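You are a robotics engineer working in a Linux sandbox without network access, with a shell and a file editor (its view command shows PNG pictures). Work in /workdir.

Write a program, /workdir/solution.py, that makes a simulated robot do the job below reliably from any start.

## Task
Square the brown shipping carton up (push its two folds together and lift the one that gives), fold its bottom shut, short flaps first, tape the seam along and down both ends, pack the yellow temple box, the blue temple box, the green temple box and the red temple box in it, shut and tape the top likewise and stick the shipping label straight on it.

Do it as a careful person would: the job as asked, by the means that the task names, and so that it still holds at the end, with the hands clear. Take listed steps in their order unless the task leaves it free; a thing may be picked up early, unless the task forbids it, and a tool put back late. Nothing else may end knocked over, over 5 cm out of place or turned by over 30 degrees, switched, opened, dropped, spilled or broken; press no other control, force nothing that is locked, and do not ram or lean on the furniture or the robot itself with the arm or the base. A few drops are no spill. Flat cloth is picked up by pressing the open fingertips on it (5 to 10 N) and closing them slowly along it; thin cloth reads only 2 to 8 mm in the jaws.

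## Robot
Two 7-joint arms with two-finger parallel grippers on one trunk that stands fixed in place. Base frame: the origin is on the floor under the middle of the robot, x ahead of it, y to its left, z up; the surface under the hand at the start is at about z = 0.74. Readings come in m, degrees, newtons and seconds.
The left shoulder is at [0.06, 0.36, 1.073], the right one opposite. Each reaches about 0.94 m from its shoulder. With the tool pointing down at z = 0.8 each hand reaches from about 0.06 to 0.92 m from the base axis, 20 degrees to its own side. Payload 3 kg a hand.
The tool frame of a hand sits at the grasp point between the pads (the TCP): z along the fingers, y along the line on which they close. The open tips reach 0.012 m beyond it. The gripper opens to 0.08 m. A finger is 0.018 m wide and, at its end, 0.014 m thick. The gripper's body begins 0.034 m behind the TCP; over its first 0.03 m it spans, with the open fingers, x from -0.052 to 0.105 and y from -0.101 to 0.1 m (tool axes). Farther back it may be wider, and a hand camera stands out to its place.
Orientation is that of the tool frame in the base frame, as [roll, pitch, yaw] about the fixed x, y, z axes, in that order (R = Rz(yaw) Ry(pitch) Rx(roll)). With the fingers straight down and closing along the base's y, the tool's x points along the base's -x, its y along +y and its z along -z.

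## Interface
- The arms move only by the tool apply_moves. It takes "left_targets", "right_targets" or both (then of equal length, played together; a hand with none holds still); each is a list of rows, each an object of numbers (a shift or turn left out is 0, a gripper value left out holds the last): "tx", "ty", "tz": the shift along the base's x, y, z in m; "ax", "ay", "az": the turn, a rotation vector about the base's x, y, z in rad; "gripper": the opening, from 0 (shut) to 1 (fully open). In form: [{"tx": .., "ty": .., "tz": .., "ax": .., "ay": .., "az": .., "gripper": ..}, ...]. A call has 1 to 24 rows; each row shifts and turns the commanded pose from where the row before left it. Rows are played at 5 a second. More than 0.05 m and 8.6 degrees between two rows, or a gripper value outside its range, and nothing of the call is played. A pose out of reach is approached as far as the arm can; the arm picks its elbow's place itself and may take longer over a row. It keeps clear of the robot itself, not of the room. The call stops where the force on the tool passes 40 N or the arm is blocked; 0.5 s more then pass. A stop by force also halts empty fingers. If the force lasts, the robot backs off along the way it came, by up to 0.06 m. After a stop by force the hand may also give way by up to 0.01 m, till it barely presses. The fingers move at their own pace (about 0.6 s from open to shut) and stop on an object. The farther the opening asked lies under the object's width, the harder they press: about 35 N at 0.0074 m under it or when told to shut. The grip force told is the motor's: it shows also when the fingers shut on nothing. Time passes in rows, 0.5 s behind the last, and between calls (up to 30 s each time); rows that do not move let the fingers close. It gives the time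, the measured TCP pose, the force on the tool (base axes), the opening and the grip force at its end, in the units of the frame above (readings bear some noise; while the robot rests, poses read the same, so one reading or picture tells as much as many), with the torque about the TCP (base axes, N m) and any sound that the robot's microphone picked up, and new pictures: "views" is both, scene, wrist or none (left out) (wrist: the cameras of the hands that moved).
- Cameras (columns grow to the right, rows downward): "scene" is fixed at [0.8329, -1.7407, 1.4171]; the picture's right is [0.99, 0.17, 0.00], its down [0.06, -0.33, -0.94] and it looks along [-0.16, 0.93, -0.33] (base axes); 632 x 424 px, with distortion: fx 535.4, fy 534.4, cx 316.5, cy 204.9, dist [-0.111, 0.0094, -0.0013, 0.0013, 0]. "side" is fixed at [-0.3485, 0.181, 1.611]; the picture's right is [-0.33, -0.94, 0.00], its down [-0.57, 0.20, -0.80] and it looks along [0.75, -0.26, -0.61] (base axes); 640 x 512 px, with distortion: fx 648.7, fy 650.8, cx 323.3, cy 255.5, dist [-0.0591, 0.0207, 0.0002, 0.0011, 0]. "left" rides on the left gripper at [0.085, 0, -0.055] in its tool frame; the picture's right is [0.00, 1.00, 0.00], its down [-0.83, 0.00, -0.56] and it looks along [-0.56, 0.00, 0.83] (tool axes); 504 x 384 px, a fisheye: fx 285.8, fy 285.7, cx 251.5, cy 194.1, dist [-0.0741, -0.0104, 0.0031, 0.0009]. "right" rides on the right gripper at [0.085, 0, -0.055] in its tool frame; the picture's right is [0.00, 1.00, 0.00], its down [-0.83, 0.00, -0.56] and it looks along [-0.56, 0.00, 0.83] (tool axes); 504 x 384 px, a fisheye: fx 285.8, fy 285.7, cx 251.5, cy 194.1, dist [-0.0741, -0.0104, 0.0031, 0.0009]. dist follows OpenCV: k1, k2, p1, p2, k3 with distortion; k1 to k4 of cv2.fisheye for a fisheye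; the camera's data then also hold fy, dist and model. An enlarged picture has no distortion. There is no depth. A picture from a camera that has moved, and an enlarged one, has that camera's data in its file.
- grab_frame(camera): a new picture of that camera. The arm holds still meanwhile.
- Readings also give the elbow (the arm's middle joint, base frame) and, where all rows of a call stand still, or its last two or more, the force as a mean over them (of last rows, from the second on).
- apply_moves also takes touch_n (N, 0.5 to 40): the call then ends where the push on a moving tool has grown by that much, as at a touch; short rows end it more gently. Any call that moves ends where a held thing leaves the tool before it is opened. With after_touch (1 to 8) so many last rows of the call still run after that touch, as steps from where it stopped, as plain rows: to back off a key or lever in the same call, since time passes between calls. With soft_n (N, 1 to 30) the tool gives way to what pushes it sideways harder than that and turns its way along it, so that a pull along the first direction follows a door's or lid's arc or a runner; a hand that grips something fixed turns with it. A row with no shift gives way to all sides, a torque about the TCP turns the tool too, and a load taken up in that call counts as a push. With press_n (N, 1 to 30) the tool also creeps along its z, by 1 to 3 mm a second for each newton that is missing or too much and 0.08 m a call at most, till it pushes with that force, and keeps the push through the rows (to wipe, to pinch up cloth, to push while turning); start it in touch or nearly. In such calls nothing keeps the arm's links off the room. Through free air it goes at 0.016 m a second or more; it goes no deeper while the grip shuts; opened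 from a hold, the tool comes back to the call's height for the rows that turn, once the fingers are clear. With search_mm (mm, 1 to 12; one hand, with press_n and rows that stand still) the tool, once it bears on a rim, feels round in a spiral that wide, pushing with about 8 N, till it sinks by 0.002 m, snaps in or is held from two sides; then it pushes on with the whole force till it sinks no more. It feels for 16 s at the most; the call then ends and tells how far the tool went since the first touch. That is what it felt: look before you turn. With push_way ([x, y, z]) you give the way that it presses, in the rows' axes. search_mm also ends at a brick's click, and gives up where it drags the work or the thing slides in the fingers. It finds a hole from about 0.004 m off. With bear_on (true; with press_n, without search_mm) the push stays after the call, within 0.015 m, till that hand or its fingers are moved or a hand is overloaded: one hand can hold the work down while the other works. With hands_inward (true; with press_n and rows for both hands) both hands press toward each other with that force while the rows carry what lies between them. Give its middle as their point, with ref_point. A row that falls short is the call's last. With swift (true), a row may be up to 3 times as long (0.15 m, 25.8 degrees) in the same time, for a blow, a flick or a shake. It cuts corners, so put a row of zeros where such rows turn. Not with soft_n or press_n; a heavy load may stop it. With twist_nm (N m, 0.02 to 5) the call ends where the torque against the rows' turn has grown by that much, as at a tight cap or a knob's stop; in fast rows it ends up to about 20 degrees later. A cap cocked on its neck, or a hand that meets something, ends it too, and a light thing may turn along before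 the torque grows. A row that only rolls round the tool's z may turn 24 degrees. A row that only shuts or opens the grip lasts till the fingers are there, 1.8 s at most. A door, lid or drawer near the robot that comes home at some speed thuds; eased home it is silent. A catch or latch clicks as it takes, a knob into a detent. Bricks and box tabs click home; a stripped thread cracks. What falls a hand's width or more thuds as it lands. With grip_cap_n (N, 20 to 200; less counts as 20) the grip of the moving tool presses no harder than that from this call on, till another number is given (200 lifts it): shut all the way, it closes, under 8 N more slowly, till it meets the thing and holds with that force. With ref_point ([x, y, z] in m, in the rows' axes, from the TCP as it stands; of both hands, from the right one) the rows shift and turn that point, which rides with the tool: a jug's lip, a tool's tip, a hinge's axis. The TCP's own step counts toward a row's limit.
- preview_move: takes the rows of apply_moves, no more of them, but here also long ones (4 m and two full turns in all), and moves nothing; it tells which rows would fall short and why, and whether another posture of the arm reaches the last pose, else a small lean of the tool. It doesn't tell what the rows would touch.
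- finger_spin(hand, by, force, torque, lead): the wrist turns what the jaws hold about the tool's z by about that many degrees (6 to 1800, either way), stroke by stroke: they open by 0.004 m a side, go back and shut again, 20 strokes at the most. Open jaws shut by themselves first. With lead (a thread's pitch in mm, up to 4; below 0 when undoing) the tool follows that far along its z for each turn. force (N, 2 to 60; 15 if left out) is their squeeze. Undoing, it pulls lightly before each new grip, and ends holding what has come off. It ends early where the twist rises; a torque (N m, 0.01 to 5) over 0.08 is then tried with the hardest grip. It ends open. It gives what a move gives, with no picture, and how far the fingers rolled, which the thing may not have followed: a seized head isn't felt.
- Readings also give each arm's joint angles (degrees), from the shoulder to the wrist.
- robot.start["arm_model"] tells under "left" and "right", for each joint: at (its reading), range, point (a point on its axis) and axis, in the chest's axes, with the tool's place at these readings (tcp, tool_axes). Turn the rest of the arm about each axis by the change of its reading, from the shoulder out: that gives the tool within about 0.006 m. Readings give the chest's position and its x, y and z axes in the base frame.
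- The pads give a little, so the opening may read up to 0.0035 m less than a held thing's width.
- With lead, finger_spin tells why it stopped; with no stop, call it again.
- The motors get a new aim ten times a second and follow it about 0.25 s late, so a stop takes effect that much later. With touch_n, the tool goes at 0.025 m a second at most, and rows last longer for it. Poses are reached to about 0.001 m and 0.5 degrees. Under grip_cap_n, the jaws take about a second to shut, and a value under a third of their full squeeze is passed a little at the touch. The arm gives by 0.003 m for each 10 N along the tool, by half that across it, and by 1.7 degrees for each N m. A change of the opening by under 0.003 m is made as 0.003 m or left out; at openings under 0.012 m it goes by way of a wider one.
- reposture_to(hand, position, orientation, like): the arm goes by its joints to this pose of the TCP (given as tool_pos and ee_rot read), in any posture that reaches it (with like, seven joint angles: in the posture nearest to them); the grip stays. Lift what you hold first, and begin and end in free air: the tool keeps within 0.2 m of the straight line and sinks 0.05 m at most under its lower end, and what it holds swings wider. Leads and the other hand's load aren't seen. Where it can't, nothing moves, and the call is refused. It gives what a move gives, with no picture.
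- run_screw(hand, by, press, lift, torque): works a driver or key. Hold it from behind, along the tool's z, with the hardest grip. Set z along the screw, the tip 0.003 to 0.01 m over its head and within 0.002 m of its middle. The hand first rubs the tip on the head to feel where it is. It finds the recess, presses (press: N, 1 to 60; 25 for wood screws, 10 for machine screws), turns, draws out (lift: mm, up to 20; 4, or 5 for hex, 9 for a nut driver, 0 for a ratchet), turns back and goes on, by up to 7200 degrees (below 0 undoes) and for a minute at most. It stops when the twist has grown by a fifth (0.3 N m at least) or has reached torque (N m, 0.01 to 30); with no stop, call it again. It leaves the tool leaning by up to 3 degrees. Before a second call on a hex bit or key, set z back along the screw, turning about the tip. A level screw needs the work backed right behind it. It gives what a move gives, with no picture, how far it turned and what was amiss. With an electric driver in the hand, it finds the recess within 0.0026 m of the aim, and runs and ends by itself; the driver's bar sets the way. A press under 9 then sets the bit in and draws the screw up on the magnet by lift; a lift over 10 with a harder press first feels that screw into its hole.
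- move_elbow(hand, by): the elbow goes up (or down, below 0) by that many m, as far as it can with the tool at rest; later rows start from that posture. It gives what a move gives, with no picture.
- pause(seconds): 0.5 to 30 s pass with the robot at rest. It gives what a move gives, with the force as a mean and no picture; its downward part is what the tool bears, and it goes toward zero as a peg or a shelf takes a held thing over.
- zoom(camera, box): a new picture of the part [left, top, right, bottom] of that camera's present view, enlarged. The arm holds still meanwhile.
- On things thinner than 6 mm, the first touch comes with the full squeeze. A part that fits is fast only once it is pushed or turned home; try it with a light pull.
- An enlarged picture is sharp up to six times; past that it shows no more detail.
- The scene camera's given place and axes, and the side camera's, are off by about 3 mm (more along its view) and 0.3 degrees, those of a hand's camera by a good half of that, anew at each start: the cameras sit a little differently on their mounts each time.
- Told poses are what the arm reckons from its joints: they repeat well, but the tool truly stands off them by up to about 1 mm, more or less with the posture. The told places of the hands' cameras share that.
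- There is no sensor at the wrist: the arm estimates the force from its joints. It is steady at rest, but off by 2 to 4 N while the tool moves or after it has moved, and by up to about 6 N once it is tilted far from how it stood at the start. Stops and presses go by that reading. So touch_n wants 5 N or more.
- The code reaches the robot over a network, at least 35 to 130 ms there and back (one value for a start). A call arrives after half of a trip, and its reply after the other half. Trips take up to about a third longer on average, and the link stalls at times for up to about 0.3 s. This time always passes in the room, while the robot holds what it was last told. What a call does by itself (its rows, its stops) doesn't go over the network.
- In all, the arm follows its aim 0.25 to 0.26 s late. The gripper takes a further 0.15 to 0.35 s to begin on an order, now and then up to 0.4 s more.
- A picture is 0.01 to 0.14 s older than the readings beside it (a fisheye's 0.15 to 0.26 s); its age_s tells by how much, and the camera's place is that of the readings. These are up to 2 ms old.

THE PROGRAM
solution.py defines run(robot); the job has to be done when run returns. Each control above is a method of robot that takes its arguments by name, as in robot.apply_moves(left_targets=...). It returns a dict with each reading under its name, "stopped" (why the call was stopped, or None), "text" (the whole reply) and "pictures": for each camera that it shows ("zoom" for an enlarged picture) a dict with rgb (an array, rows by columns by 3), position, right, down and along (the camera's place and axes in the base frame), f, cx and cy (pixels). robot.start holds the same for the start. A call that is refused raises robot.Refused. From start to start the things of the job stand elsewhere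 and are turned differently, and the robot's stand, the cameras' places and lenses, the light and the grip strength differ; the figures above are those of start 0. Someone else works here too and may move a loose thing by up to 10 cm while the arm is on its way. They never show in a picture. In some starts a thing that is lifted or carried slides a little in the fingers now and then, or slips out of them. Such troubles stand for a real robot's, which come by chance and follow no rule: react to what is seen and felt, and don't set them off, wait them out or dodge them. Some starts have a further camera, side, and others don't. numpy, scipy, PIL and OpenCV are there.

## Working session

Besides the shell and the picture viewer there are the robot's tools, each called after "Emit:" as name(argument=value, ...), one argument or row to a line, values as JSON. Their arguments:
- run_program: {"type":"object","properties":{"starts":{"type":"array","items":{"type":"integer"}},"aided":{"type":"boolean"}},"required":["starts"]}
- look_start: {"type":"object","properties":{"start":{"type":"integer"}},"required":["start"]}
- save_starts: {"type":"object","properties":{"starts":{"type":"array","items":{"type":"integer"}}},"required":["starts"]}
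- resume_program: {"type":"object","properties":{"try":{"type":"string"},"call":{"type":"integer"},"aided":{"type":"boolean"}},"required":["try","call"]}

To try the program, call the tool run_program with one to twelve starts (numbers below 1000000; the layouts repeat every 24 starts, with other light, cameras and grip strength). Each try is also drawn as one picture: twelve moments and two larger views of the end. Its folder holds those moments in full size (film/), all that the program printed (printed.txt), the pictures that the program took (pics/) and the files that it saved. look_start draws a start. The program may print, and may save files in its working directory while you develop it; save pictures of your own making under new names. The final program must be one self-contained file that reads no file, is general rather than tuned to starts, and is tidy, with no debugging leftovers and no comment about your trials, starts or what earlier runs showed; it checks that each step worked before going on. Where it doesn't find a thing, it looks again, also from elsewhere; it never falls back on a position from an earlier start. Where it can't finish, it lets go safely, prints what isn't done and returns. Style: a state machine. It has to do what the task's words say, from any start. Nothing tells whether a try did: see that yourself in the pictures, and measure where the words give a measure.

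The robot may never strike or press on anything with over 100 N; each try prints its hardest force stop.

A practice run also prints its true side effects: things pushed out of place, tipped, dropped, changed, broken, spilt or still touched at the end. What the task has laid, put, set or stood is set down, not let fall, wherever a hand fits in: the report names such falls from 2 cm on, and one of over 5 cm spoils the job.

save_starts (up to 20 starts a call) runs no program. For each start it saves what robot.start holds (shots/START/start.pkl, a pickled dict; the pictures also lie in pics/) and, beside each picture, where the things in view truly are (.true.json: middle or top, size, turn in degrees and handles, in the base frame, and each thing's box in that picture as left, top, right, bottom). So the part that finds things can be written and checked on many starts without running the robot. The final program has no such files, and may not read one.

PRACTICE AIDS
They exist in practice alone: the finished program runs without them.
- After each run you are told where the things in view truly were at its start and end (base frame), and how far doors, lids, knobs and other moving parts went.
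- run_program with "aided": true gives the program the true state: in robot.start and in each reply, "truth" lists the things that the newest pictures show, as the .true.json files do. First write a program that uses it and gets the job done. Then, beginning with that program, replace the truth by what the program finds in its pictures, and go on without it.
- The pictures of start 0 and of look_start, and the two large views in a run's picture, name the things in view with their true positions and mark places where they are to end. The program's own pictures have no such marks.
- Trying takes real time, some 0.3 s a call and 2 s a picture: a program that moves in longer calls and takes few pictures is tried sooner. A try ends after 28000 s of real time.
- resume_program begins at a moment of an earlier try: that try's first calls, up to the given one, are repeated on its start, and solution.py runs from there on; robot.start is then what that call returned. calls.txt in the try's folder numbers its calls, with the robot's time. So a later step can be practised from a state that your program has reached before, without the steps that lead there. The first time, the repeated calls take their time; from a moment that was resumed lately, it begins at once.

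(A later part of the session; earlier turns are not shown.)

```bash
cd /workdir; cat src/60_tape.py
```

```text
    # ---- taping

    def see_gun(self):
        """Find the lying tape gun, from further places if need be."""
        for yaw, pitch, distance in ((-5, 20, 0.36), (20, 15, 0.42), (-25, 25, 0.46)):
            view = looking_at(self.gun(GUN_MIDDLE), distance, aim(yaw, pitch))
            self.arms.fly(right=within_reach("right", view), jaws={"right": STROKE}, rest=1)
            found = find_gun(self.arms.shot("right"), self.gun(GUN_MIDDLE), 0.35)
            if found:
                self.gun = found
                return found
        raise Trouble("the tape gun can't be seen")

    def swing_gun(self, angle):
        """Turn the lying gun about its roll, with one finger at the end of its handle: the far
        finger of the open hand pulls (angle below 0), the shut fingers push."""
        arms, gun, pull = self.arms, self.gun, angle < 0
        farthest = gun if pull else gun.at(*GUN_PIVOT, rot(Z, angle), GUN_PIVOT)

        def touching(turn, yaw, gap=0.0):
            place = gun.at(*GUN_PIVOT, rot(Z, turn), GUN_PIVOT)(-0.046, (0.013 + gap) * np.sign(angle), 0.004)
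            return Pose(place + rot(Z, yaw) @ Y * (STROKE / 2 if pull else FINGER), aim(yaw, 40))

        yaws = farthest.yaw - np.arange(20, 41, 4)
        yaw = next((y for y in yaws if slack("right", touching(max(angle, 0), y, 0.007)) > 0.006), yaws[-1])
        start = touching(0, yaw, 0.007 if pull else 0.012)
        arms.fly(right=within_reach("right", start.moved(Z * 0.07)), jaws={"right": STROKE * pull}, rest=2)
        arms.move(right=start, step=0.015)
        arms.move(right=[touching(turn, yaw) for turn in np.linspace(0, angle, 6)], step=0.012)
        end = touching(angle, yaw, 0.008)
        arms.fly(right=[end, end.moved(Z * 0.07 - rot(Z, yaw) @ X * 0.02)], step=0.02)

    def find_gun_home(self):
        """Where someone has moved the gun to, it belongs from now on."""
        last = self.gun
        if np.linalg.norm(self.see_gun()(GUN_MIDDLE) - last(GUN_MIDDLE)) > 0.02 or self.gun_place is None:
            self.gun_home, self.gun_place = self.gun, None
        return "take_gun"

    def take_gun(self):
        """Swing the gun's handle into reach, grip it behind the roll and lift it."""
        arms = self.arms

        def can_take(gun, margin):
            return (slack("right", gun @ GUN_GRIP) > margin
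                    and wrap(gun.yaw - bearing(gun.p - SHOULDER["right"])) < 48 - 400 * margin)

        if not can_take(self.gun, 0.003):
            self.swing_gun(next((a for a in range(-6, -46, -2)
                                 if can_take(self.gun.at(*GUN_PIVOT, rot(Z, a), GUN_PIVOT), 0.012)), -45))
            require(can_take(self.see_gun(), 0.003), "the tape gun is out of reach")
        arms.reposture("right", (self.gun @ GUN_GRIP).moved(Z * 0.09), TAKING_GUN)
        gun = find_gun(arms.shot("right", BODY_ROW), self.gun(GUN_MIDDLE), 0.25)
        if gun is None or np.linalg.norm(gun.p - self.gun.p) > 0.015:
            return "find_gun_home"
        self.gun, self.gun_place, grip = gun, self.gun_place or gun, gun @ GUN_GRIP
        arms.move(right=[grip.moved(Z * 0.03), grip], jaws={"right": 0.05}, step=0.015)
        arms.grip(right=0)
        self.grip = GUN_GRIP
        arms.move(right=[grip.moved(Z * 0.02), grip.moved(Z * 0.1 - gun.R[:, 0] * 0.02)], step=0.015, rest=1)
        self.see_gun_in_hand()
        return "lay_gun_down" if self.taped else "bring_gun"

    def holds_gun(self):
        return self.grip is not None and 0.018 < self.arms.opening("right") < 0.032

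    def see_gun_in_hand(self):
        """Measure how the gun sits in the jaws: it may slide and tilt between the pads. Shading
        feigns a small tilt, so only a large one is believed."""
        require(self.holds_gun(), "the tape gun is not in the jaws")
        shot = self.arms.shot("right", BODY_ROW)
        shot.hiding.clear()
        ideal, pads = self.arms.pose("right") @ GUN_GRIP.inverse(), GUN_GRIP.p

        def seat(q):
            return ideal.at(*(pads + q[:3]), rot(Y, q[3]) @ rot(Z, q[4]), pads)

        view = View(shot, ideal(0.095, 0.015, 0.02), 0.07)
        found, score = fit([(view, view.evidence("red"))], lambda q: gun_red_shapes(seat(q)), np.zeros(5),
                           (0.007, 0.001, 0.003, 3, 1), pull=vec(0, 30, 30, 0, 30), rounds=30)
        require(score > 0.2, "the tape gun sits badly in the jaws")
        tilted = abs(found[3]) > 3.6
        self.grip = seat(found * (1, 0, tilted, tilted, 0)).inverse() @ self.arms.pose("right")

    def rolling(self, x, z, swing):
        """The right hand's pose for the gun's roller at x, z in the plane of the seam, with the
        gun's head swung to the right from straight down and the roller's axis along the end walls."""
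        R = np.column_stack([vec(sin(swing), 0, -cos(swing)), vec(cos(swing), 0, sin(swing)), -Y])
        return self.carton.pose.at(x, 0, z, rot(Z, self.carton.shear - 90) @ R, ROLLER) @ self.grip

    def carrying_gun(self):
        """Poses and postures from the gun's place to the carton's right end; the elbow swings over."""
        at = self.carton.pose.at
        return [(at(0.27, -0.04, 0.28, rot(Z, 100) @ GUN_GRIP.R), (30, 35, -55, 95, 70, 55, 95)),
                (at(0.24, -0.08, 0.33, rot(Z, 125) @ GUN_GRIP.R), (-15, 10, 0, 105, 35, 55, 85)),
                (at(0.24, -0.08, 0.33, rot(Z, 160) @ GUN_GRIP.R), (-65, 30, 60, 100, 0, 80, 70)),
                (self.rolling(0.16, 0.25, -60), (-80, 55, 80, 100, 25, 42, -30))]

    def carry_gun(self, pose, like):
        self.arms.reposture("right", pose, like)
        require(self.holds_gun(), "the tape gun has left the jaws")

    def bring_gun(self):
        for pose, like in self.carrying_gun():
            self.carry_gun(pose, like)
        return "tape_right_end"

    def on_seam(self, station, lift=0.0):
        """The hand's pose at a station of the tape's way: its length from the middle of the seam
        (to the right), how far the board there faces right from up, and the gun's swing."""
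        length, facing, swing = station
        out = ROLLER_RADIUS + lift
        return self.rolling(np.clip(length, -END, END) + out * sin(facing),
                            self.carton.top - max(abs(length) - END, 0) + out * cos(facing), swing)

    def held_back(self, station):
        """How far the roller stands off its aim, outward from the board."""
        arms, roller = self.arms, self.grip.local(ROLLER)
        outward = self.carton.pose.R @ vec(sin(station[1]), 0, cos(station[1]))
        return (arms.pose("right")(roller) - arms.target["right"](roller)) @ outward

    def bear_on(self, station):
        """Set the roller's aim so deep that the board holds the roller back by its bite."""
        for _ in range(8):
            missing = self.bite + self.idle - self.held_back(station)
            if abs(missing) < 0.0009:
                return
            self.depth += np.clip(missing, -0.004, 0.0028)
            self.arms.move(right=self.on_seam(station, -self.depth), step=0.002)
        raise Trouble("the roller finds no firm board")

    def set_roller(self, station, cant=0):
        """From just off the board, look how the gun sits and set the roller down, canted so far."""
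        self.arms.move(right=self.on_seam(station, 0.007), step=0.01, rest=1)
        self.see_gun_in_hand()
        self.grip = Pose().at(*ROLLER, rot(Y, cant), ROLLER) @ self.grip
        self.depth, self.idle, self.since_rip = 0.0, max(self.held_back(station), 0), [station]
        self.arms.move(right=[self.on_seam(station, 0.006), self.on_seam(station)], step=0.003)

    def lay_tape(self, *stations):
        """Roll on through the stations. The roll rips for each 2 cm that it pays out; where the
        tape snaps or stays silent, the roller starts again, otherwise canted, where it last ripped."""
        arms, ahead, cants = self.arms, [], [2, -2, 4, -4]
        for a, b in zip((self.since_rip[-1], *stations), stations):
            ahead += list(np.linspace(a, b, int(abs(b[0] - a[0]) / 0.017) + 2)[1:])
        while ahead:
            passed = self.since_rip
            self.bear_on(passed[-1])
            passed.append(ahead.pop(0))
            arms.move(right=self.on_seam(passed[-1], -self.depth), step=0.004, turn=4)
            heard = arms.listen()
            if ("snap" in heard and len(passed) > 2) or (abs(passed[-1][0] - passed[0][0]) > 0.04 and "rip" not in heard):
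                require(cants, "the tape does not stick")
                arms.move(right=[self.on_seam(station, 0.007) for station in passed[::-1]], step=0.01)
                self.set_roller(passed[0], cants.pop(0))
                ahead = passed[1:] + ahead
            elif "rip" in heard:
                self.since_rip = passed[-1:]

    def tape_right_end(self):
        """Start the strip low on the right wall and roll it up over the edge."""
        arms, first, last = self.arms, (END + 0.048, 90, -55), (END - 0.004, 0, -52)
        arms.move(right=[self.on_seam((END, 90, -60), 0.025), self.on_seam(first, 0.02)], step=0.02)
        self.bite = ROLLER_BITE
        self.set_roller(first)
        self.lay_tape((END + 0.03, 90, -64), (END + 0.002, 90, -64))
        arms.move(right=self.on_seam((END, 65, -62), -0.6 * self.depth - 0.001), step=0.003)
        self.depth, self.idle, self.since_rip = 0.0025, 0.0, [last]
        arms.move(right=[self.on_seam(station, -self.depth) for station in ((END, 35, -58), last)], step=0.003)
        return "tape_seam"

    def tape_seam(self):
        """Roll on to the left edge; the left hand lets go of the seam on the way."""
        arms = self.arms
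        self.lay_tape((0.1, 0, -38))
        for station in ((0.075, 0, -27), (0.06, 0, -20), (0.045, 0, -12), (0.03, 0, -5), (0.015, 0, -3)):
            self.lay_tape(station)
            for _ in range(5):      # with the elbow low, the wrist turns over instead of bending back
                turned, bent = arms.joints("right")[4:6]
                if ((turned > -70 and station[0] > 0.04) or bent < 9) and arms.now["right_elbow"][2] > 1.14:
                    arms.call("move_elbow", hand="right", by=-0.035)
        self.lay_tape((-0.01, 0, 0))
        require(arms.joints("right")[5] > -15, "the right wrist bends the wrong way")
        waiting = self.steadying(0.28, -0.12)
        arms.move(left=arms.target["left"].moved(Z * 0.04 - self.carton.pose.R[:, 0] * 0.02), step=0.015)
        arms.fly(left=waiting, jaws={"left": 0})
        arms.reposture("left", waiting, (35, 15, -5, 85, 35, 75, -155))
        self.lay_tape((0.01 - END, 0, 12))
        return "tape_left_end"

    def steadying(self, height, shift=0.0):
        """The left hand's shut fingers on the far flap, with the arm over the tape gun."""
        return self.carton.pose.at(shift - 0.053, 0.062, self.carton.top + height, aim(-50, 30) @ rot(Z, 70), TIP)

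    def tape_left_end(self):
        """Steady the carton, roll the strip down the left wall and tear it off."""
        arms = self.arms
        swing, tail, self.bite = (79, 0.05, 0.0039) if self.carton.upright else (82, 0.062, 0.0034)
        first, low, last = [(-END - down, -90, swing) for down in (0.005, tail - 0.007, tail)]
        arms.move(right=[self.on_seam((0.01 - END, 0, s), 0.009) for s in np.linspace(12, swing, 5)], step=0.02)
        arms.move(left=[self.steadying(0.07), self.steadying(0.012)], step=0.025)
        arms.move(left=self.steadying(-0.0065), step=0.004)
        arms.move(right=[self.on_seam((-END, facing, swing), 0.008) for facing in (-30, -60, -90)], step=0.006)
        self.set_roller(first)
        self.lay_tape(low)
        arms.move(right=self.on_seam(last, -self.depth), step=0.004, rest=1)
        arms.move(right=self.on_seam(last, 0.02), step=0.01)
        arms.move(left=self.steadying(0.04), step=0.015)
        arms.fly(left=self.steadying(0.28, -0.12))
        arms.move(right=[self.rolling(-0.17, self.carton.top + 0.01, 65), self.rolling(-0.16, self.carton.top + 0.09, 35)], step=0.02)
        require("snap" in arms.listen(), "the tape did not tear off")
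        self.taped = True
        return "return_gun"

    def return_gun(self):
        """Carry the gun back from over the carton; the wrist turns back on the way."""
        arms, way = self.arms, self.carrying_gun()[::-1]
        if arms.joints("right")[4] < -50:
            arms.move(right=[self.rolling(0, self.carton.top + 0.08, 10), self.rolling(0.15, 0.25, 2)], step=0.03)
            way.insert(0, (self.rolling(0.16, 0.25, -25), (-82, 62, 88, 110, -15, 22, -30)))
        start = min(range(len(way)), key=lambda i: np.abs(np.subtract(way[i][1], arms.joints("right"))).sum())
        for pose, like in way[start:]:
            self.carry_gun(pose, like)
        return "lay_gun_down"

    def lay_gun_down(self):
        """Lay the gun down where it was taken; if the seam is not taped yet, it is taken anew."""
        arms = self.arms
        self.see_gun_in_hand()
        down = self.gun_place @ self.grip
        self.carry_gun(down.moved(Z * 0.09), TAKING_GUN)
        arms.move(right=down.moved(Z * 0.02), step=0.015)
        arms.move(right=down, step=0.005, touch_n=12)
        arms.grip(right=0.05)
        self.gun, self.grip = self.gun_place, None
        arms.fly(right=down.moved(Z * 0.1))
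        return "check_tape" if self.taped else "look_again_for_gun"

    def check_tape(self):
        """Look at the strip from both ends. One with gaps gets another over it."""
        arms, carton = self.arms, self.carton
        self.park("right")
        arms.fly(left=PARKED["left"])
        arms.fly(right=looking_at(carton.pose(END, 0, carton.top), 0.36, aim(carton.pose.yaw + 160, 20)),
                 left=looking_at(carton.pose(0, 0, carton.top), 0.46, aim(self.table.yaw, 25)), rest=1)
        shots, self.strips = [arms.shot(hand) for hand in SHOULDER], self.strips + 1
        if bare_length(shots, self.see_carton(shots, flaps=SHUT)) < 0.015:
            self.done("tape its top" if carton.upright else "tape its bottom")
        elif self.strips < 3:
            self.taped = False
            return "look_again_for_gun"
        return "tidy_gun" if carton.upright else "turn_over"

    def tidy_gun(self):
        """Swing the gun's handle back to how it lay."""
        home = self.gun_home
        for _ in range(3):
            angle = wrap(home.yaw - self.see_gun().yaw)
            if abs(angle) < 12:
                break
            self.swing_gun(np.clip(angle - 4 * np.sign(angle), -35, 35))
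        require(abs(angle) < 28 and np.linalg.norm(self.gun(GUN_MIDDLE) - home(GUN_MIDDLE)) < 0.045,
                "the tape gun is not back in its place")
        self.done("put the tape gun back")
        return "take_label"

    def recover_taping(self):
        """Take the roller off the carton. A gun that is still held is laid down and taken anew."""
        arms, carton = self.arms, self.carton
        arms.settle("left", "right")
        if not self.holds_seam() and arms.pose("left").p[2] < carton.top + TABLE_Z + 0.2:
            arms.move(left=arms.target["left"].moved(Z * 0.04), step=0.015)
            arms.fly(left=self.steadying(0.28, -0.12))
        gun = arms.pose("right") @ (self.grip or GUN_GRIP).inverse()
        x, _, z = carton.pose.local(gun(ROLLER))
        aside = carton.pose.R[:, 0] * np.sign(x) * 0.015 * (z < carton.top)
        if self.holds_gun() and gun.R[2, 2] > 0.7 and gun.p[2] < TABLE_Z + 0.2:
            arms.fly(right=arms.target["right"].moved(Z * 0.03), step=0.015)
            return "lay_gun_down"
        arms.fly(right=[arms.target["right"].moved(aside + Z * rise) for rise in (0, max(carton.top + 0.06 - z, 0))], step=0.02)
        if self.holds_gun():
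            return "return_gun"
        self.gun, self.grip = on_table(*gun(GUN_MIDDLE)[:2], self.gun.yaw, GUN_HEIGHT).at(*-GUN_MIDDLE), None
        return "look_again_for_gun"

    def look_again_for_gun(self):
        """After a mishap, measure the carton and the gun anew, and hold the seam shut again."""
        arms = self.arms
        self.park("right")
        if self.holds_seam():
            if not self.looks_shut() or self.misplaced():
                return "recover_folding"
        else:
            self.park("left")
            if min(self.see_carton(spread=0.02, flaps=(8, 0, 8, 0), doubt=True).flaps) < 78 or self.misplaced():
                return "recover_folding"
            self.carton.flaps[:] = 90
            arms.fly(left=self.carton.pose.at(-0.2, 0, self.carton.crease + 0.15, aim(0, 45)), jaws={"left": 0.048})
            arms.move(left=self.holding_seam(0.03), step=0.025)
            arms.move(left=self.holding_seam(-0.008), step=0.007)
        self.see_gun()
        return "take_gun"
```

```bash
cd /workdir; cat src/80_label.py src/90_run.py dev/tail.py; cat dev/exp.py
```

```text
    # ---- labelling

    def see_label(self):
        """Find the label on its feeder, from further places if need be."""
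        for yaw, distance in ((45, 0.26), (20, 0.33), (70, 0.38)):
            self.swing_to(within_reach("right", looking_at(self.label.p, distance, aim(yaw))), jaws={"right": 0.052})
            found = find_label(self.arms.shot("right"), self.label.p, 0.2, FEEDER_TOP, self.label.yaw)
            if found:
                self.label = found
                return found
        raise Trouble("the label is not on its feeder")

    def label_on_feeder(self):
        """The left hand looks whether the label is still there."""
        self.arms.fly(left=looking_at(self.label.p, 0.33, aim(-45)), rest=1)
        found = find_label(self.arms.shot("left"), self.label.p, 0.2, FEEDER_TOP, self.label.yaw)
        self.arms.fly(left=PARKED["left"])
        return found is not None

    def take_label(self):
        """Pinch the label's free end and peel it off the feeder."""
        arms = self.arms
        self.park("right")
        self.see_carton(flaps=SHUT)
        self.park("left")
        label = self.see_label()
        arms.fly(right=Pose(label(-0.16, 0, 0.19), aim(label.yaw + 45)))
        arms.reposture("right", pinching(label, -0.09, 0.15), (-25, 50, 55, 120, -110, 20, -25))
        arms.fly(right=pinching(label, -0.025, 0.04), step=0.025)
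        arms.move(right=pinching(label, 0.005, 0.006), step=0.012)
        require(not arms.move(right=pinching(label, 0.03, 0.006), step=0.005, touch_n=10), "a finger meets the feeder")
        arms.move(right=pinching(label, 0.033, 0.021), step=0.004)
        arms.grip(right=0.03)
        arms.move(right=pinching(label, 0.0235, 0.017), step=0.004)
        arms.grip(right=0)
        self.label_held = True
        arms.move(right=[pinching(label, x, z) for x, z in ((0.024, 0.03), (0.034, 0.06), (0.034, 0.115))], step=0.008)
        arms.fly(right=pinching(label, -0.07, 0.18), step=0.025)
        return "lay_label"

    def label_place(self, y=SHORT / 4):
        """A pose on the carton's top for the label, with its free end to the right."""
        return self.carton.pose.at(0.016, y, self.carton.top, rot(Z, 180))

    def lay_label(self):
        """Look how the label hangs, let its far end touch the far flap and roll the rest down.
        The left hand holds it there while the right one's finger comes off the glue."""
        arms, middle, goal = self.arms, self.label_place(0), self.label_place()
        hover = pinching(middle, 0.055, 0.095)
        arms.reposture("right", hover.moved(Z * 0.07), (-58, 70, 75, 95, -30, 70, -186))
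        arms.fly(right=hover, left=looking_at(middle(0.03, 0, 0.03), 0.33, aim(self.carton.pose.yaw, 15)),
                 jaws={"right": 0}, rest=1)

        def hanging(q):
            return middle.at(q[0], q[1], 0.095, rot(Z, q[2]) @ rot(Y, q[3]), (0.016 - LABEL[0] / 2, 0, 0))

        found, score = fit(label_sights(arms.shot("left"), self.carton), lambda q: [hanging(q)((CORNERS - 0.5) * LABEL)],
                           (-0.002, 0, 0, 55), (0.004, 0.005, 4, 2), pull=vec(30, 0, 0, 30))
        require(score > 0.5, "the label is not in the jaws")
        aimed = goal @ middle.at(found[0], found[1], 0, rot(Z, found[2])).inverse() @ middle
        way = ((0.055, 0.095), (0.055, 0.079), (0.037, 0.06), (0.025, 0.04), (0.021, 0.026), (0.021, 0.018))
        arms.move(right=[pinching(aimed, x, z) for x, z in way], step=0.005, rest=1)
        holding = [goal.at(x, 0, z, aim(180, 34), HEEL) for x, z in ((0.075, 0.06), (0.046, 0.008), (0.046, -0.008))]
        arms.move(left=holding[:2], jaws={"left": 0}, step=0.02, rest=1)
        require(arms.move(left=holding[2], step=0.002, touch_n=8), "the carton's top is not felt")
        arms.move(right=pinching(aimed, 0.023, 0.022), jaws={"right": 0.012}, rest=3)
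        self.label_held = False
        arms.move(right=pinching(aimed, -0.02, 0.022), step=0.005)
        arms.fly(right=pinching(aimed, -0.05, 0.16), left=holding[0].moved(Z * 0.06))
        arms.fly(left=PARKED["left"])
        return "press_label"

    def see_stuck_label(self):
        """Measure the label that lies on the carton's top."""
        goal = self.label_place()
        self.swing_to(looking_at(goal.p, 0.3, aim(goal.yaw, -15)), jaws={"right": 0})
        shot = self.arms.shot("right")
        self.see_carton([shot], flaps=SHUT)
        found, score = fit(label_sights(shot, self.carton), lambda q: [goal.at(*q[:2], 0, rot(Z, q[2]))((CORNERS - 0.5) * LABEL)],
                           np.zeros(3), (0.02, 0.015, 8))
        require(score > 0.5, "the label does not lie on the carton")
        return goal.at(*found[:2], 0, rot(Z, found[2]))

    def press_label(self):
        """Dab the label down all over, and see that it is straight."""
        arms = self.arms
        self.park("right")
        label, places = self.see_stuck_label(), np.linspace(0.048, -0.048, 6)

        def dabbing(x, z):
            return label.at(x, 0, z, aim(0), TIP)

        arms.fly(right=dabbing(places[0], 0.012))
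        require(arms.move(right=dabbing(places[0], -0.008), step=0.002, touch_n=7), "the carton's top is not felt")
        depth = label.local(arms.pose("right")(TIP))[2] - 0.0025
        for opening in (0, 0.026, 0.048):
            arms.move(right=dabbing(places[0], 0.007), jaws={"right": opening}, step=0.005, rest=3)
            arms.move(right=[dabbing(x, z) for x in places for z in (0.007, depth, depth, 0.007)], step=0.007)
            places = places[::-1]
        arms.fly(right=dabbing(places[0], 0.1))
        skew = wrap(self.see_stuck_label().yaw - self.carton.pose.yaw, 180)
        self.park("right")
        if abs(skew) < 5:
            self.done("stick the label on straight")

    # ---- mishaps

    def withdraw(self):
        """Set down the carton if it hangs by a flap, let go of it and bring both hands to rest."""
        arms = self.arms
        arms.settle(*SHOULDER)
        holding = [hand for hand in SHOULDER if arms.holds_board(hand)]
        if holding:
            arms.move(**{hand: arms.target[hand].moved(-Z * 0.05) for hand in holding}, step=0.005, touch_n=6)
            arms.grip(**dict.fromkeys(holding, 0.034))
        arms.fly(**{hand: [within_reach(hand, pose.moved(Z * 0.01 - pose.R[:, 2] * 0.015), 0),
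                           within_reach(hand, pose.moved(Z * max(TABLE_Z + 0.34 - pose.p[2], 0.01) - pose.R[:, 2] * 0.03))]
                    for hand, pose in arms.target.items()}, step=0.02)
        self.park("left", "right")

    def recover_erecting(self):
        """See whether the carton lies flat, lies open or stands, and go on from there."""
        self.withdraw()
        last = self.carton or Carton(self.flat.at(SHORT / 2 * cos(self.shear), 0, 0), False, max(self.shear, 30))
        shots = self.take_viewpoints(last.pose(0, 0, 0.08))
        sights = carton_sights(shots, last.pose(0, 0, 0.08), 0.34)
        lying, lying_score = fit(sights, lambda q: corners_of(lying_carton(on_table(*q[:3]), abs(q[3]))),
                                 (*last.pose(-0.07, 0, 0)[:2], last.pose.yaw, min(self.shear, 30)), (0.05, 0.05, 12, 15), rounds=34)
        standing, score = fit(sights, lambda q: corners_of(Carton(on_table(*q[:3]), False, q[3]).boards()),
                              (*last.pose.p[:2], last.pose.yaw, last.shear), (0.05, 0.05, 12, 20), rounds=34)
        require(max(lying_score, score) > 0.3, "the carton can't be made out")
        if score > lying_score:
            self.carton = Carton(on_table(*standing[:3]), False, standing[3])
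            self.see_carton(shear=4, flaps=(8, 8, 8, 8))
            return "square"
        self.carton, self.flat, self.shear = None, on_table(*lying[:3]), abs(lying[3])
        self.see_lying(shots)
        return "stand_up" if self.shear > 17 else "open_tube"

    def recover_folding(self):
        """Measure the carton and its flaps anew."""
        self.withdraw()
        shots = self.take_viewpoints(self.carton.pose(0, 0, self.carton.crease))
        for spread in (0.03, 0.012):
            self.see_carton(shots, spread, flaps=(10, 15, 10, 15), doubt=True)
        return "fold_short_flaps"

    def recover_carrying(self):
        """Set the carton down if it is still between the hands, and see which way up it stands."""
        arms = self.arms
        arms.settle(*SHOULDER)
        left, right = arms.target["left"], arms.target["right"]
        if self.clamped:
            self.unclamp(max(min(left.p[2], right.p[2]) - TABLE_Z - AXIS, 0))
        self.withdraw()
        middle, packed = on_table(*(left.p + right.p)[:2] / 2, bearing(right.p - left.p)), not self.boxes
        for upright, state in ((True, "bring_back" if packed else "check_packing"), (False, "turn_over")):
            for pose in (self.carton.pose, middle):
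                self.carton = Carton(pose, upright, 90, [0 if upright else 90] * 4)
                with contextlib.suppress(Trouble):
                    self.see_carton(spread=0.03, flaps=UNBENT)
                    self.park("left", "right")
                    return state
        raise Trouble("the carton has fallen over")

    def recover_labelling(self):
        """Go on from where the label is: on its feeder, in the jaws or on the carton."""
        self.withdraw()
        if self.label_on_feeder():
            return "take_label"
        self.label_held = not self.label_held      # it is not where it was thought to be
        return "lay_label" if self.label_held else "press_label"

    def give_up(self):
        """Set down what the right hand holds and bring both hands clear."""
        with contextlib.suppress(Trouble):
            state = "recover_taping" if self.holds_gun() else "recover_packing"
            while self.holds_gun() or self.held:
                state = getattr(self, state)()
        with contextlib.suppress(Trouble):
            self.withdraw()


# ---------------------------------------------------------------- the state machine

RECOVERY = {state: recovery for recovery, states in {
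    "recover_erecting": ("open_tube", "stand_up", "square"),
    "recover_folding": ("fold_short_flaps", "fold_long_flaps"),
    "recover_taping": ("find_gun_home", "take_gun", "bring_gun", "tape_right_end", "tape_seam", "tape_left_end",
                       "return_gun", "lay_gun_down", "check_tape", "look_again_for_gun"),
    "recover_carrying": ("turn_over", "bring_back"),
    "recover_packing": ("check_packing", "pick_box", "shift_box", "place_box"),
    "recover_labelling": ("tidy_gun", "take_label", "lay_label", "press_label"),
}.items() for state in (recovery, *states)}
MOST_MISHAPS, MOST_VISITS = 8, 24      # for each kind of recovery, and for each state


def run(robot):
    job, state, visits = Job(robot), "survey", collections.Counter()
    while state:
        visits[state] += 1
        if visits[state] > (MOST_MISHAPS if RECOVERY.get(state) == state else MOST_VISITS):
            state = "give_up"
        try:
            state = getattr(job, state)()
        except Trouble as trouble:
            print(f"{state}: {trouble}")
            state = RECOVERY.get(state, "give_up")
    print("Not done: " + "; ".join(job.to_do) if job.to_do else "The carton is packed, taped and labelled.")


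# ======== DEV ========
import pickle, os, glob, time, traceback, sys
np.set_printoptions(precision=3, suppress=True, linewidth=200)
_fit = fit; LOG = [0]
def fit(sights, model, *a, **k):
    r = _fit(sights, model, *a, **k); ims = []
    for v, w in sights:
        im = np.dstack([w * 100 + 128] * 3).astype(np.uint8); im[~v.shown] = (90, 60, 60)
        cs, _ = cv2.findContours(v.outline(model(r[0])), cv2.RETR_LIST, cv2.CHAIN_APPROX_NONE); cv2.drawContours(im, cs, -1, (0, 0, 255), 1)
        cv2.putText(im, f'{r[1]:.2f}', (5, 25), 0, 0.8, (0, 255, 255), 2); ims.append(im)
    LOG.append(r[1]); cv2.imwrite(f'fit_{D.n:03d}_{len(LOG):03d}.jpg', np.hstack(ims)); return r
class D: heard = ''; n = 0; truth = {}; job = None
class Proxy:
    def __init__(s, r): s._r = r; s.start = r.start; s.Refused = r.Refused
    def __getattr__(s, k):
        def f(**a):
            r = getattr(s._r, k)(**a); D.n += 1; D.heard += ' ' + (r.get('heard') or '')
            for t in r.get('truth') or []: D.truth[t['name'].replace('brown shipping ', '')] = dict(t, n=D.n)
            D.log.write(f"{D.n} {k} t={r.get('t')} " + ' '.join(f"{h[0]}{mm(r[h + '_tool_pos'])} F{mm(r[h + '_ft_force'], 1)} w{r[h + '_width'] * 1000:.1f} q{mm(r[h + '_joint angles'], 1)}" for h in SHOULDER if h + '_width' in r and (h + '_targets' in a or a.get('hand') == h)) + f" {r.get('heard') or ''} {r.get('stopped') or ''} {' '.join(l for l in r.get('text', '').splitlines() if 'out of reach' in l)} | {joints()} {cart() if D.job and D.job.carton else ''}\n"); D.log.flush()
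            return r
        return f
def mm(x, k=1000): return '[' + ' '.join(f'{a * k:.0f}' for a in x) + ']'
def joints():
    o = ''
    for n, t in sorted(D.truth.items()):
        if 'now' in t and abs(t['now']) > 1.5 and 'back wall' not in n and 'right wall' not in n and t['n'] >= D.n - 2:
            w = n.split()[1:]; o += {'back': 'K'}.get(w[0], w[0][0].upper()) + w[1][0] + f"{t['now']:.0f} "
    return o
def rep(tag='', hands=('left', 'right'), pic=None, jt=True):
    j = D.job; a = j.arms
    if pic: a.call('grab_frame', camera=pic)
    K = j.carton.pose if j.carton else j.flat or Pose()
    print(' ', D.n, tag, joints() if jt else '', ' '.join(f"{h[0]}{mm(K.local(a.pose(h).p))} F{mm(a.force(h) @ K.R, 1)} w{a.opening(h) * 1000:.0f} e{np.linalg.norm(a.pose(h).p - a.target[h].p) * 1000:.0f}" for h in hands), flush=True)
_see = Job.see_carton
def see(s, *a, **k):
    old = s.carton
    try: return _see(s, *a, **k)
    finally:
        c = s.carton; o = f"  {D.n} see d{mm(old.pose.local(c.pose.p)[:2])} y{c.pose.yaw:.1f} sh{c.shear:.0f} fl{mm(c.flaps, 1)} s{LOG[-1]:.2f}"
        t = D.truth.get('carton')
        if t and t['n'] >= D.n - 2:
            b = vec(cos(c.shear), sin(c.shear), 0) * SHORT / 2 + Y * BOARD / 2; p = c.pose.local(t['centre'])
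            o += f" err{mm((p - b * np.sign(p[1]))[:2])} {wrap(t['yaw'] - c.pose.yaw, 180):.1f} " + joints()
        print(o, flush=True)
Job.see_carton = see
_seel = Job.see_lying
def seel(s, *a, **k):
    old = s.flat
    try: return _seel(s, *a, **k)
    finally:
        t = D.truth.get('carton'); print(f"  {D.n} lying d{mm(old.local(s.flat.p)[:2])} sh{s.shear:.0f} s{LOG[-1]:.2f}", f"err{mm(s.flat.local(t['centre'])[:2])} {t['yaw'] - s.flat.yaw:.1f} " + joints() if t else '', flush=True)
Job.see_lying = seel
def dev_job(robot):
    D.log = open('log.txt', 'w'); robot = Proxy(robot); state = 'survey'
    if RESUME:
        D.n, state, d, ad = pickle.load(open(RESUME, 'rb'))
        def thaw(x):
            if isinstance(x, tuple) and len(x) == 3 and isinstance(x[0], str) and x[0] == 'obj':
                o = object.__new__(globals()[x[1]]); o.__dict__.update(thaw(x[2])); return o
            return {k: thaw(v) for k, v in x.items()} if isinstance(x, dict) else [thaw(v) for v in x] if isinstance(x, list) else x
        robot.start = dict(robot.start, pictures={h: {'rgb': np.ones((384, 504, 3))} for h in SHOULDER})
        job = Job(robot); job.__dict__.update(thaw(d)); now = job.arms.now; job.arms.__dict__.update(thaw(ad)); job.arms.now.update(now)
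    else: job = Job(robot)
    for h in SHOULDER:
        if np.linalg.norm(job.arms.pose(h).p - job.arms.target[h].p) > 0.02: job.arms.settle(h)
    D.job = job; return job, START or state
def save(job, state):
    def freeze(x):
        if isinstance(x, (Pose, Block, Carton)): return ('obj', type(x).__name__, freeze(x.__dict__))
        return {k: freeze(v) for k, v in x.items() if k not in ('pictures', 'truth')} if isinstance(x, dict) else [freeze(v) for v in x] if isinstance(x, list) else x
    pickle.dump((D.n, state, freeze({k: v for k, v in job.__dict__.items() if k != 'arms'}), freeze({k: v for k, v in job.arms.__dict__.items() if k != 'robot'})), open(f'st_{D.n:03d}_{state}.pkl', 'wb'))
QUIET = False; _print = print
def print(*a, **k):
    line = ' '.join(map(str, a)); open('out.txt', 'a').write(line + '\n')
    if not QUIET or 'TROUBLE' in line or ' end ' in line: _print(line[:260] if QUIET else line, flush=True)
def run(robot):
    job, state = dev_job(robot); t0 = time.time(); first = True; visits = collections.Counter()
    while state and hasattr(job, state) and (first or state != STOP):
        visits[state] += 1
        if visits[state] > (4 if RECOVERY.get(state) == state else 14): state = 'give_up'
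        save(job, state); print(D.n, state, f"t={job.arms.now['t']:.0f} real={time.time() - t0:.0f}", flush=True); first = False
        try: state = getattr(job, state)()
        except Trouble as e:
            print(D.n, 'TROUBLE', state, str(e)[:130], [f'{f.name}:{f.lineno}' for f in traceback.extract_tb(sys.exc_info()[2])[1:3]]); rep()
            state = RECOVERY.get(state, 'give_up')
    save(job, state); print(D.n, 'end', state, f"real={time.time() - t0:.0f}", job.to_do, {k: v for k, v in visits.items() if k in ('shift_box', 'take_gun', 'pick_box')})
def zoom_at(cam, P, half=60):
    sys.path.insert(0,'/workdir/dev'); import lib0
    a=D.job.arms; pic=a.call('grab_frame',camera=cam)['pictures'][cam] if cam not in D.__dict__ else getattr(D,cam); setattr(D,cam,pic) if cam in('scene','side') else None
    u,v=lib0.project(pic,P)[0]; H,W=pic['rgb'].shape[:2]; hv=half*H/W
    u=np.clip(u,half,W-half); v=np.clip(v,hv,H-hv); a.call('zoom',camera=cam,box=[int(u-half),int(v-hv),int(u+half),int(v+hv)])
_sg = Job.see_gun
def sg(s):
    g = _sg(s); t = D.truth.get('red tape gun'); h = s.gun_home
    print(f"  {D.n} gun y{g.yaw:.0f} moved{mm(g(GUN_MIDDLE) - h(GUN_MIDDLE))} slack{slack('right', g @ GUN_GRIP) * 1000:.0f} s{LOG[-1]:.2f}", f"err{mm(g.local(t['handles'][0]))} {t['yaw'] - g.yaw:.0f}" if t and t['n'] >= D.n - 1 else '', flush=True); return g
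Job.see_gun = sg
_sh = Job.see_gun_in_hand
def sh(s):
    try: _sh(s)
    finally:
        g = s.arms.pose('right') @ s.grip.inverse(); t = D.truth.get('red tape gun')
        print(f"  {D.n} inhand d{mm(s.grip.p - GUN_GRIP.p)} piv{np.degrees(turn_between(GUN_GRIP, s.grip)[1]):.1f} s{LOG[-1]:.2f} w{s.arms.opening('right') * 1000:.1f} grip{s.arms.now['right_gripper_force']:.0f}", f"err h{mm(g.local(t['handles'][0]))} c{mm(g.local(t['centre']) - GUN_MIDDLE)}" if t and t['n'] >= D.n - 1 else '', flush=True)
Job.see_gun_in_hand = sh
def cart():
    c = D.job.carton; t = D.truth.get('carton')
    if not t or t['n'] < D.n - 2: return ''
    b = Y * (SHORT + BOARD) / 2; p = c.pose.local(t['centre'])
    return f"cart{mm((p - b * np.sign(p[1]))[:2])} {wrap(t['yaw'] - c.pose.yaw, 180):.1f}"
_lt = Job.lay_tape
def lt(s, *st):
    n = D.n; D.heard = ''
    try: return _lt(s, *st)
    finally:
        a = s.arms; K = s.carton.pose; r = s.grip.local(ROLLER)
        print(f"  {n}-{D.n} lay {st[0][0]*1000:.0f}..{st[-1][0]*1000:.0f} depth{s.depth*1000:.1f} w{a.opening('right')*1000:.1f} q{mm(a.joints('right'), 1)} {cart()} {''.join(w[0] for w in D.heard.split())}", flush=True)
Job.lay_tape = lt
_sb = Job.see_boxes
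def sb(s, reach):
    old = dict(getattr(D, 'boxes', {})); r = _sb(s, reach); o = ''; D.boxes = {**old, **{c: s.boxes[c].pose.p for c in r}}
    o += ''.join(f' MOVED {c}{mm(s.boxes[c].pose.p - old[c])}' for c in r if c in old and np.linalg.norm(s.boxes[c].pose.p - old[c]) > 0.015)
    for c in r:
        t = D.truth.get(c + ' temple box'); b = s.boxes[c]
        o += f" {c[0]}{'N' * int(b.high[2] > 0.04)}" + (f"{mm(b.pose.local(t['centre'])[:2])}{wrap(t['yaw'] - b.pose.yaw, 180):.0f}" if t and t['n'] >= D.n - 1 else '')
    print(f"  {D.n} boxes{o}", flush=True); return r
Job.see_boxes = sb
_hb = Job.see_held_box
def hb(s, shot, c):
    try: return _hb(s, shot, c)
    finally:
        t = D.truth.get(c + ' temple box'); h = s.held
        print(f"  {D.n} held c{mm(h.pose(0, 0, h.high[2] / 2))} tilt{np.degrees(np.arcsin(h.pose.R[0, 2])):.0f} s{LOG[-1]:.2f} w{s.arms.opening('right') * 1000:.0f}", f"true{mm(s.arms.pose('right').local(t['centre']))}" if t and t['n'] >= D.n - 1 else '', flush=True)
Job.see_held_box = hb
_li = Job.look_inside
def li(s):
    r = _li(s); K = s.carton.pose
    print(f"  {D.n} inside", ' '.join(c[0] + mm(v) for c, v in r.items()), '| true', ' '.join(f"{c[0]}{mm(K.local(t['centre']))}{wrap(t['yaw'] - K.yaw - 90, 180):.0f}" for c in r for t in [D.truth.get(c + ' temple box')] if t and t['n'] >= D.n - 1), flush=True); return r
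Job.look_inside = li
_ssl = Job.see_stuck_label
def ssl(s):
    r = _ssl(s); t = D.truth.get('shipping label'); K = s.carton.pose
    print(f"  {D.n} stuck {mm(K.local(r.p)[:2])} {wrap(r.yaw - K.yaw, 180):.1f} s{LOG[-1]:.2f}", f"true{mm(K.local(t['centre']))} {wrap(t['yaw'] - D.truth['carton']['yaw'], 90):.0f} tilt{t['tilt']}" if t else ''); return r
Job.see_stuck_label = ssl
_bl = bare_length
def bare_length(shots, c):
    r = _bl(shots, c); print(f"  {D.n} bare {r * 1000:.0f}"); return r
_bo = Job.bear_on
def bo(s, st):
    try: return _bo(s, st)
    finally:
        if st[1] == -90 or st[1] == 90: print(f"    {D.n} bear {st[0] * 1000:.0f} {lag(s, st)} d{s.depth * 1000:.1f}")
def lag(s, st):
    a = s.arms; r = s.grip.local(ROLLER); n = s.carton.pose.R @ vec(sin(st[1]), 0, cos(st[1]))
    return f"lag{(a.pose('right')(r) - a.target['right'](r)) @ n * 1000:.1f} F{a.force('right') @ n:.1f}"
Job.bear_on = bo
_sr = Job.set_roller
def sr(s, st, cant=0):
    old = Job.see_gun_in_hand
    def spy(s): print(f"    {D.n} free {lag(s, st)} cant{cant}"); return old(s)
    Job.see_gun_in_hand = spy
    try: return _sr(s, st, cant)
    finally: Job.see_gun_in_hand = old
Job.set_roller = sr

def carry(self, *stations):
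    info = []
    for (a, *before), (b, *after) in zip(stations, stations[1:]):
        angles = np.subtract(after, before)
        count = int(max(np.linalg.norm(b.p - a.p) / 0.014, (np.degrees(np.linalg.norm(turn_between(a, b))) + np.hypot(*angles)) / 5)) + 1
        info += [(between(a, b, i / count), *(before + angles * i / count)) for i in range(1, count + 1)]
    for k in range(0, len(info), 6):
        left, right = map(list, zip(*[self.clamping(*s) for s in info[k:k + 6]])); self.arms.move(left=left, right=right)
        A, turn, tilt = info[min(k + 5, len(info) - 1)]; B = A.at(0, 0, 0, rot(X, turn)); a = self.arms; o = ''
        for n in ('carton', 'carton left wall', 'carton right wall'):
            t = D.truth.get(n)
            if t and t['n'] == D.n: o += f" {n[7:8] or 'F'}{mm(B.local(t['centre']))}"
        twist = np.array(a.now['left_moment']) @ B.R[:, 2]; give = np.degrees(turn_between(a.target['left'], a.pose('left'))) @ B.R[:, 2]
        print(f"{D.n} turn{turn:.0f} tilt{tilt:.0f} N{(a.force('right') - a.force('left')) @ A.R[:, 0] / 2:.1f} twist{twist:.2f} give{give:.2f} skew{self.skew:.1f}" + o)
        self.skew += 1.5 * twist
Job.carry = carry
```

```bash
cd /workdir; ls runs | tail -22; d=$(ls -d runs/085*141*); grep -n "TROUBLE" $d/out.txt | head -3; n=$(grep -m1 TROUBLE $d/out.txt | cut -d' ' -f1); awk -v n=$n '$1>n-14 && $1<n+3' $d/log.txt | cut -c1-220; grep -B22 -m1 TROUBLE $d/out.txt | cut -c1-170; ls $d | grep -v "fit_\|st_"
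```

```text
083_start106
083_start110
083_start111
083_start112
083_start113
083_start114
084_start113
085_start120
085_start122
085_start123
085_start124
085_start125
085_start127
085_start128
085_start129
085_start133
085_start139
085_start141
085_start143
086_start128
087_start128
088_start128
45:161 TROUBLE return_gun stopped (right hand): the held thing left the tool; the commanded pose is now the measured one ['return_gun:1308', 'carry_gun:1185']
57:195 TROUBLE find_gun_home the tape gun can't be seen ['find_gun_home:1121', 'sg:2012']
73:248 TROUBLE find_gun_home the tape gun can't be seen ['find_gun_home:1121', 'sg:2012']
148 apply_moves t=298.4 r[452 36 982] F[-2 6 -3] w21.9 q[-61 -19 120 140 -113 57 78] rip   | Kb90 Kt3 Fb90 Lb90 Lw88 Rb90  cart[-4 -2] 0.0
149 apply_moves t=299.2 r[452 36 983] F[-2 7 -2] w21.9 q[-61 -19 120 140 -113 57 78]    | Kb90 Kt3 Fb90 Lb90 Lw88 Rb90  cart[-3 -2] 1.0
150 apply_moves t=300.1 r[452 36 983] F[-2 6 -2] w21.9 q[-61 -19 120 140 -113 57 78]    | Kb90 Kt3 Fb90 Lb90 Lw88 Rb90  cart[-3 -2] 1.0
151 apply_moves t=301.6 r[453 36 967] F[-2 10 -1] w21.9 q[-62 -23 121 139 -113 56 81] rip   | Kb90 Kt2 Fb90 Lb90 Lw88 Rb90  cart[-3 -2] 1.0
152 apply_moves t=303.2 r[452 35 950] F[-0 6 -1] w21.9 q[-64 -27 123 138 -112 55 83]    | Kb90 Kt2 Fb90 Lb90 Lw88 Rb90  cart[-3 -2] 1.0
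153 apply_moves t=304.9 r[453 36 934] F[-4 6 -1] w21.9 q[-66 -29 126 138 -112 55 85] rip   | Kb90 Kt2 Fb90 Lb90 Lw88 Rb90  cart[-3 -2] 1.0
154 apply_moves t=306.1 r[453 36 927] F[-1 5 -3] w21.9 q[-66 -31 127 137 -111 54 86]    | Kb90 Kt2 Fb90 Lb90 Lw88 Rb90  cart[-3 -2] 1.0
155 apply_moves t=307.2 r[441 52 926] F[2 0 -1] w21.9 q[-65 -32 128 136 -108 55 84]    | Kb90 Kt2 Fb90 Lb90 Lw88 Rb90  cart[-3 -2] 1.0
156 apply_moves t=308.7 l[658 -137 979] F[2 -0 0] w0.0 q[34 42 0 74 34 57 -156]    | Kb90 Kt2 Fb90 Lb90 Lw88 Rb90  cart[-4 -2] 1.0
157 apply_moves t=310.8 l[587 -40 1219] F[2 -0 -1] w0.0 q[31 12 -2 86 30 76 -151]    | Kb90 Kt2 Fb90 Lb90 Lw88 Rb90  cart[-4 -2] 1.0
158 apply_moves t=314.6 r[494 -30 1193] F[-1 1 -3] w21.9 q[-74 44 125 140 -110 53 56] snap   | Kb90 Kt2 Fb90 Lb90 Lw88 Rb90  cart[-4 -2] 1.0
159 apply_moves t=318.5 r[736 -369 1180] F[1 -1 -1] w21.9 q[-80 77 100 114 -79 33 3]    | Kb90 Fb90 Lb90 Lw88 Rb90  cart[-4 -2] 1.0
160 reposture_to t=320.9 r[788 -445 1147] F[3 0 -1] w21.9 q[-76 62 86 101 -13 29 -30]    | Kb90 Fb90 Lb90 Lw88 Rb90  cart[-4 -2] 1.0
161 reposture_to t=322.9 r[827 -504 1058] F[2 0 4] w0.0 q[-64 66 69 78 22 51 -34] thud stopped (right hand): the held thing left the tool; the commanded pose is now the measured one  | Kb90 Fb90 Lb90 Lw88 Rb90  cart[-16 
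162 apply_moves t=324.0 r[827 -504 1057] F[2 0 4] w0.0 q[-64 66 69 78 22 51 -34] thud, thud   | Kb90 Fb90 Lb90 Lw88 Rb90  cart[-16 -2] 0.0
163 reposture_to t=327.1 r[500 -500 1120] F[0 1 2] w0.0 q[-18 -17 0 130 0 67 -38]    | Kb90 Fb90 Lb90 Lw88 Rb90  cart[-16 -2] 0.0
    109 bear 172 lag3.2 F5.3 d2.5
    110 bear 162 lag3.1 F3.5 d2.5
    111 bear 154 lag2.7 F5.5 d2.5
    112 bear 140 lag3.0 F3.8 d2.5
  108-113 lay 154..126 depth2.5 w21.9 q[-67 76 71 84 15 46 -34] cart[-3 -2] 0.0 rrr
115 tape_seam t=238 real=330
  115-118 lay 100..100 depth3.6 w21.9 q[-76 61 80 107 10 27 -41] cart[-3 -2] 0.0 
  118-120 lay 75..75 depth3.6 w21.9 q[-80 54 84 118 8 17 -43] cart[-3 -2] 0.0 rr
  124-125 lay 60..60 depth3.6 w22.0 q[-82 77 91 119 -60 22 3] cart[-3 -3] 0.0 
  126-127 lay 45..45 depth3.6 w22.0 q[-82 74 92 123 -75 21 14] cart[-3 -3] 0.0 r
  127-128 lay 30..30 depth3.6 w22.0 q[-83 66 92 126 -84 17 23] cart[-3 -3] 0.0 r
  128-129 lay 15..15 depth3.6 w22.0 q[-84 64 93 128 -90 17 28] cart[-3 -3] 0.0 r
  129-131 lay -10..-10 depth3.6 w22.0 q[-84 60 94 130 -98 16 38] cart[-3 -3] 0.0 r
  134-141 lay -114..-114 depth3.6 w21.9 q[-81 53 107 140 -118 32 63] cart[-5 -4] 0.0 rrrrr
141 tape_left_end t=285 real=412
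    146 free lag-0.3 F-0.8 cant0
  147 inhand d[2 0 -0] piv0.0 s0.56 w21.9 grip34 err h[-0 1 0] c[0 -1 -1]
    150 bear -128 lag3.4 F6.6 d2.3
    151 bear -145 lag3.0 F9.0 d2.3
    152 bear -162 lag2.7 F4.7 d2.3
  148-153 lay -178..-178 depth2.3 w21.9 q[-66 -29 126 138 -112 55 85] cart[-3 -2] 1.0 rr
158 return_gun t=315 real=457
161 TROUBLE return_gun stopped (right hand): the held thing left the tool; the commanded pose is now the measured one ['return_gun:1308', 'carry_gun:1185']
calls.txt
film
film.png
log.txt
out.txt
pics
printed.txt
solution.py
```

```bash
cd /workdir; grep -H "TROUBLE" runs/07[6-9]*/out.txt runs/08*/out.txt | grep -i "gun\|jaws" | awk -F: '!s[$1]++' | cut -c1-200
```

```text
runs/080_start47/out.txt:240 TROUBLE pick_box the yellow box is not in the jaws ['pick_box:1505', 'require:731']
runs/081_start25/out.txt:237 TROUBLE pick_box the blue box is not in the jaws ['pick_box:1519', 'require:735']
runs/081_start33/out.txt:108 TROUBLE take_gun the robot refused reposture_to: it found no way there; nothing moved ['take_gun:1107', 'reposture:700']
runs/081_start60/out.txt:360 TROUBLE take_gun stopped in row 5 (right hand): the held thing left the tool; the commanded pose is now the measured one ['take_gun:1115', 'move:668']
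runs/081_start71/out.txt:314 TROUBLE pick_box the red box is not in the jaws ['pick_box:1519', 'require:735']
runs/085_start125/out.txt:235 TROUBLE pick_box the blue box is not in the jaws ['pick_box:1550', 'require:759']
runs/085_start141/out.txt:161 TROUBLE return_gun stopped (right hand): the held thing left the tool; the commanded pose is now the measured one ['return_gun:1308', 'carry_gun:1185']
```

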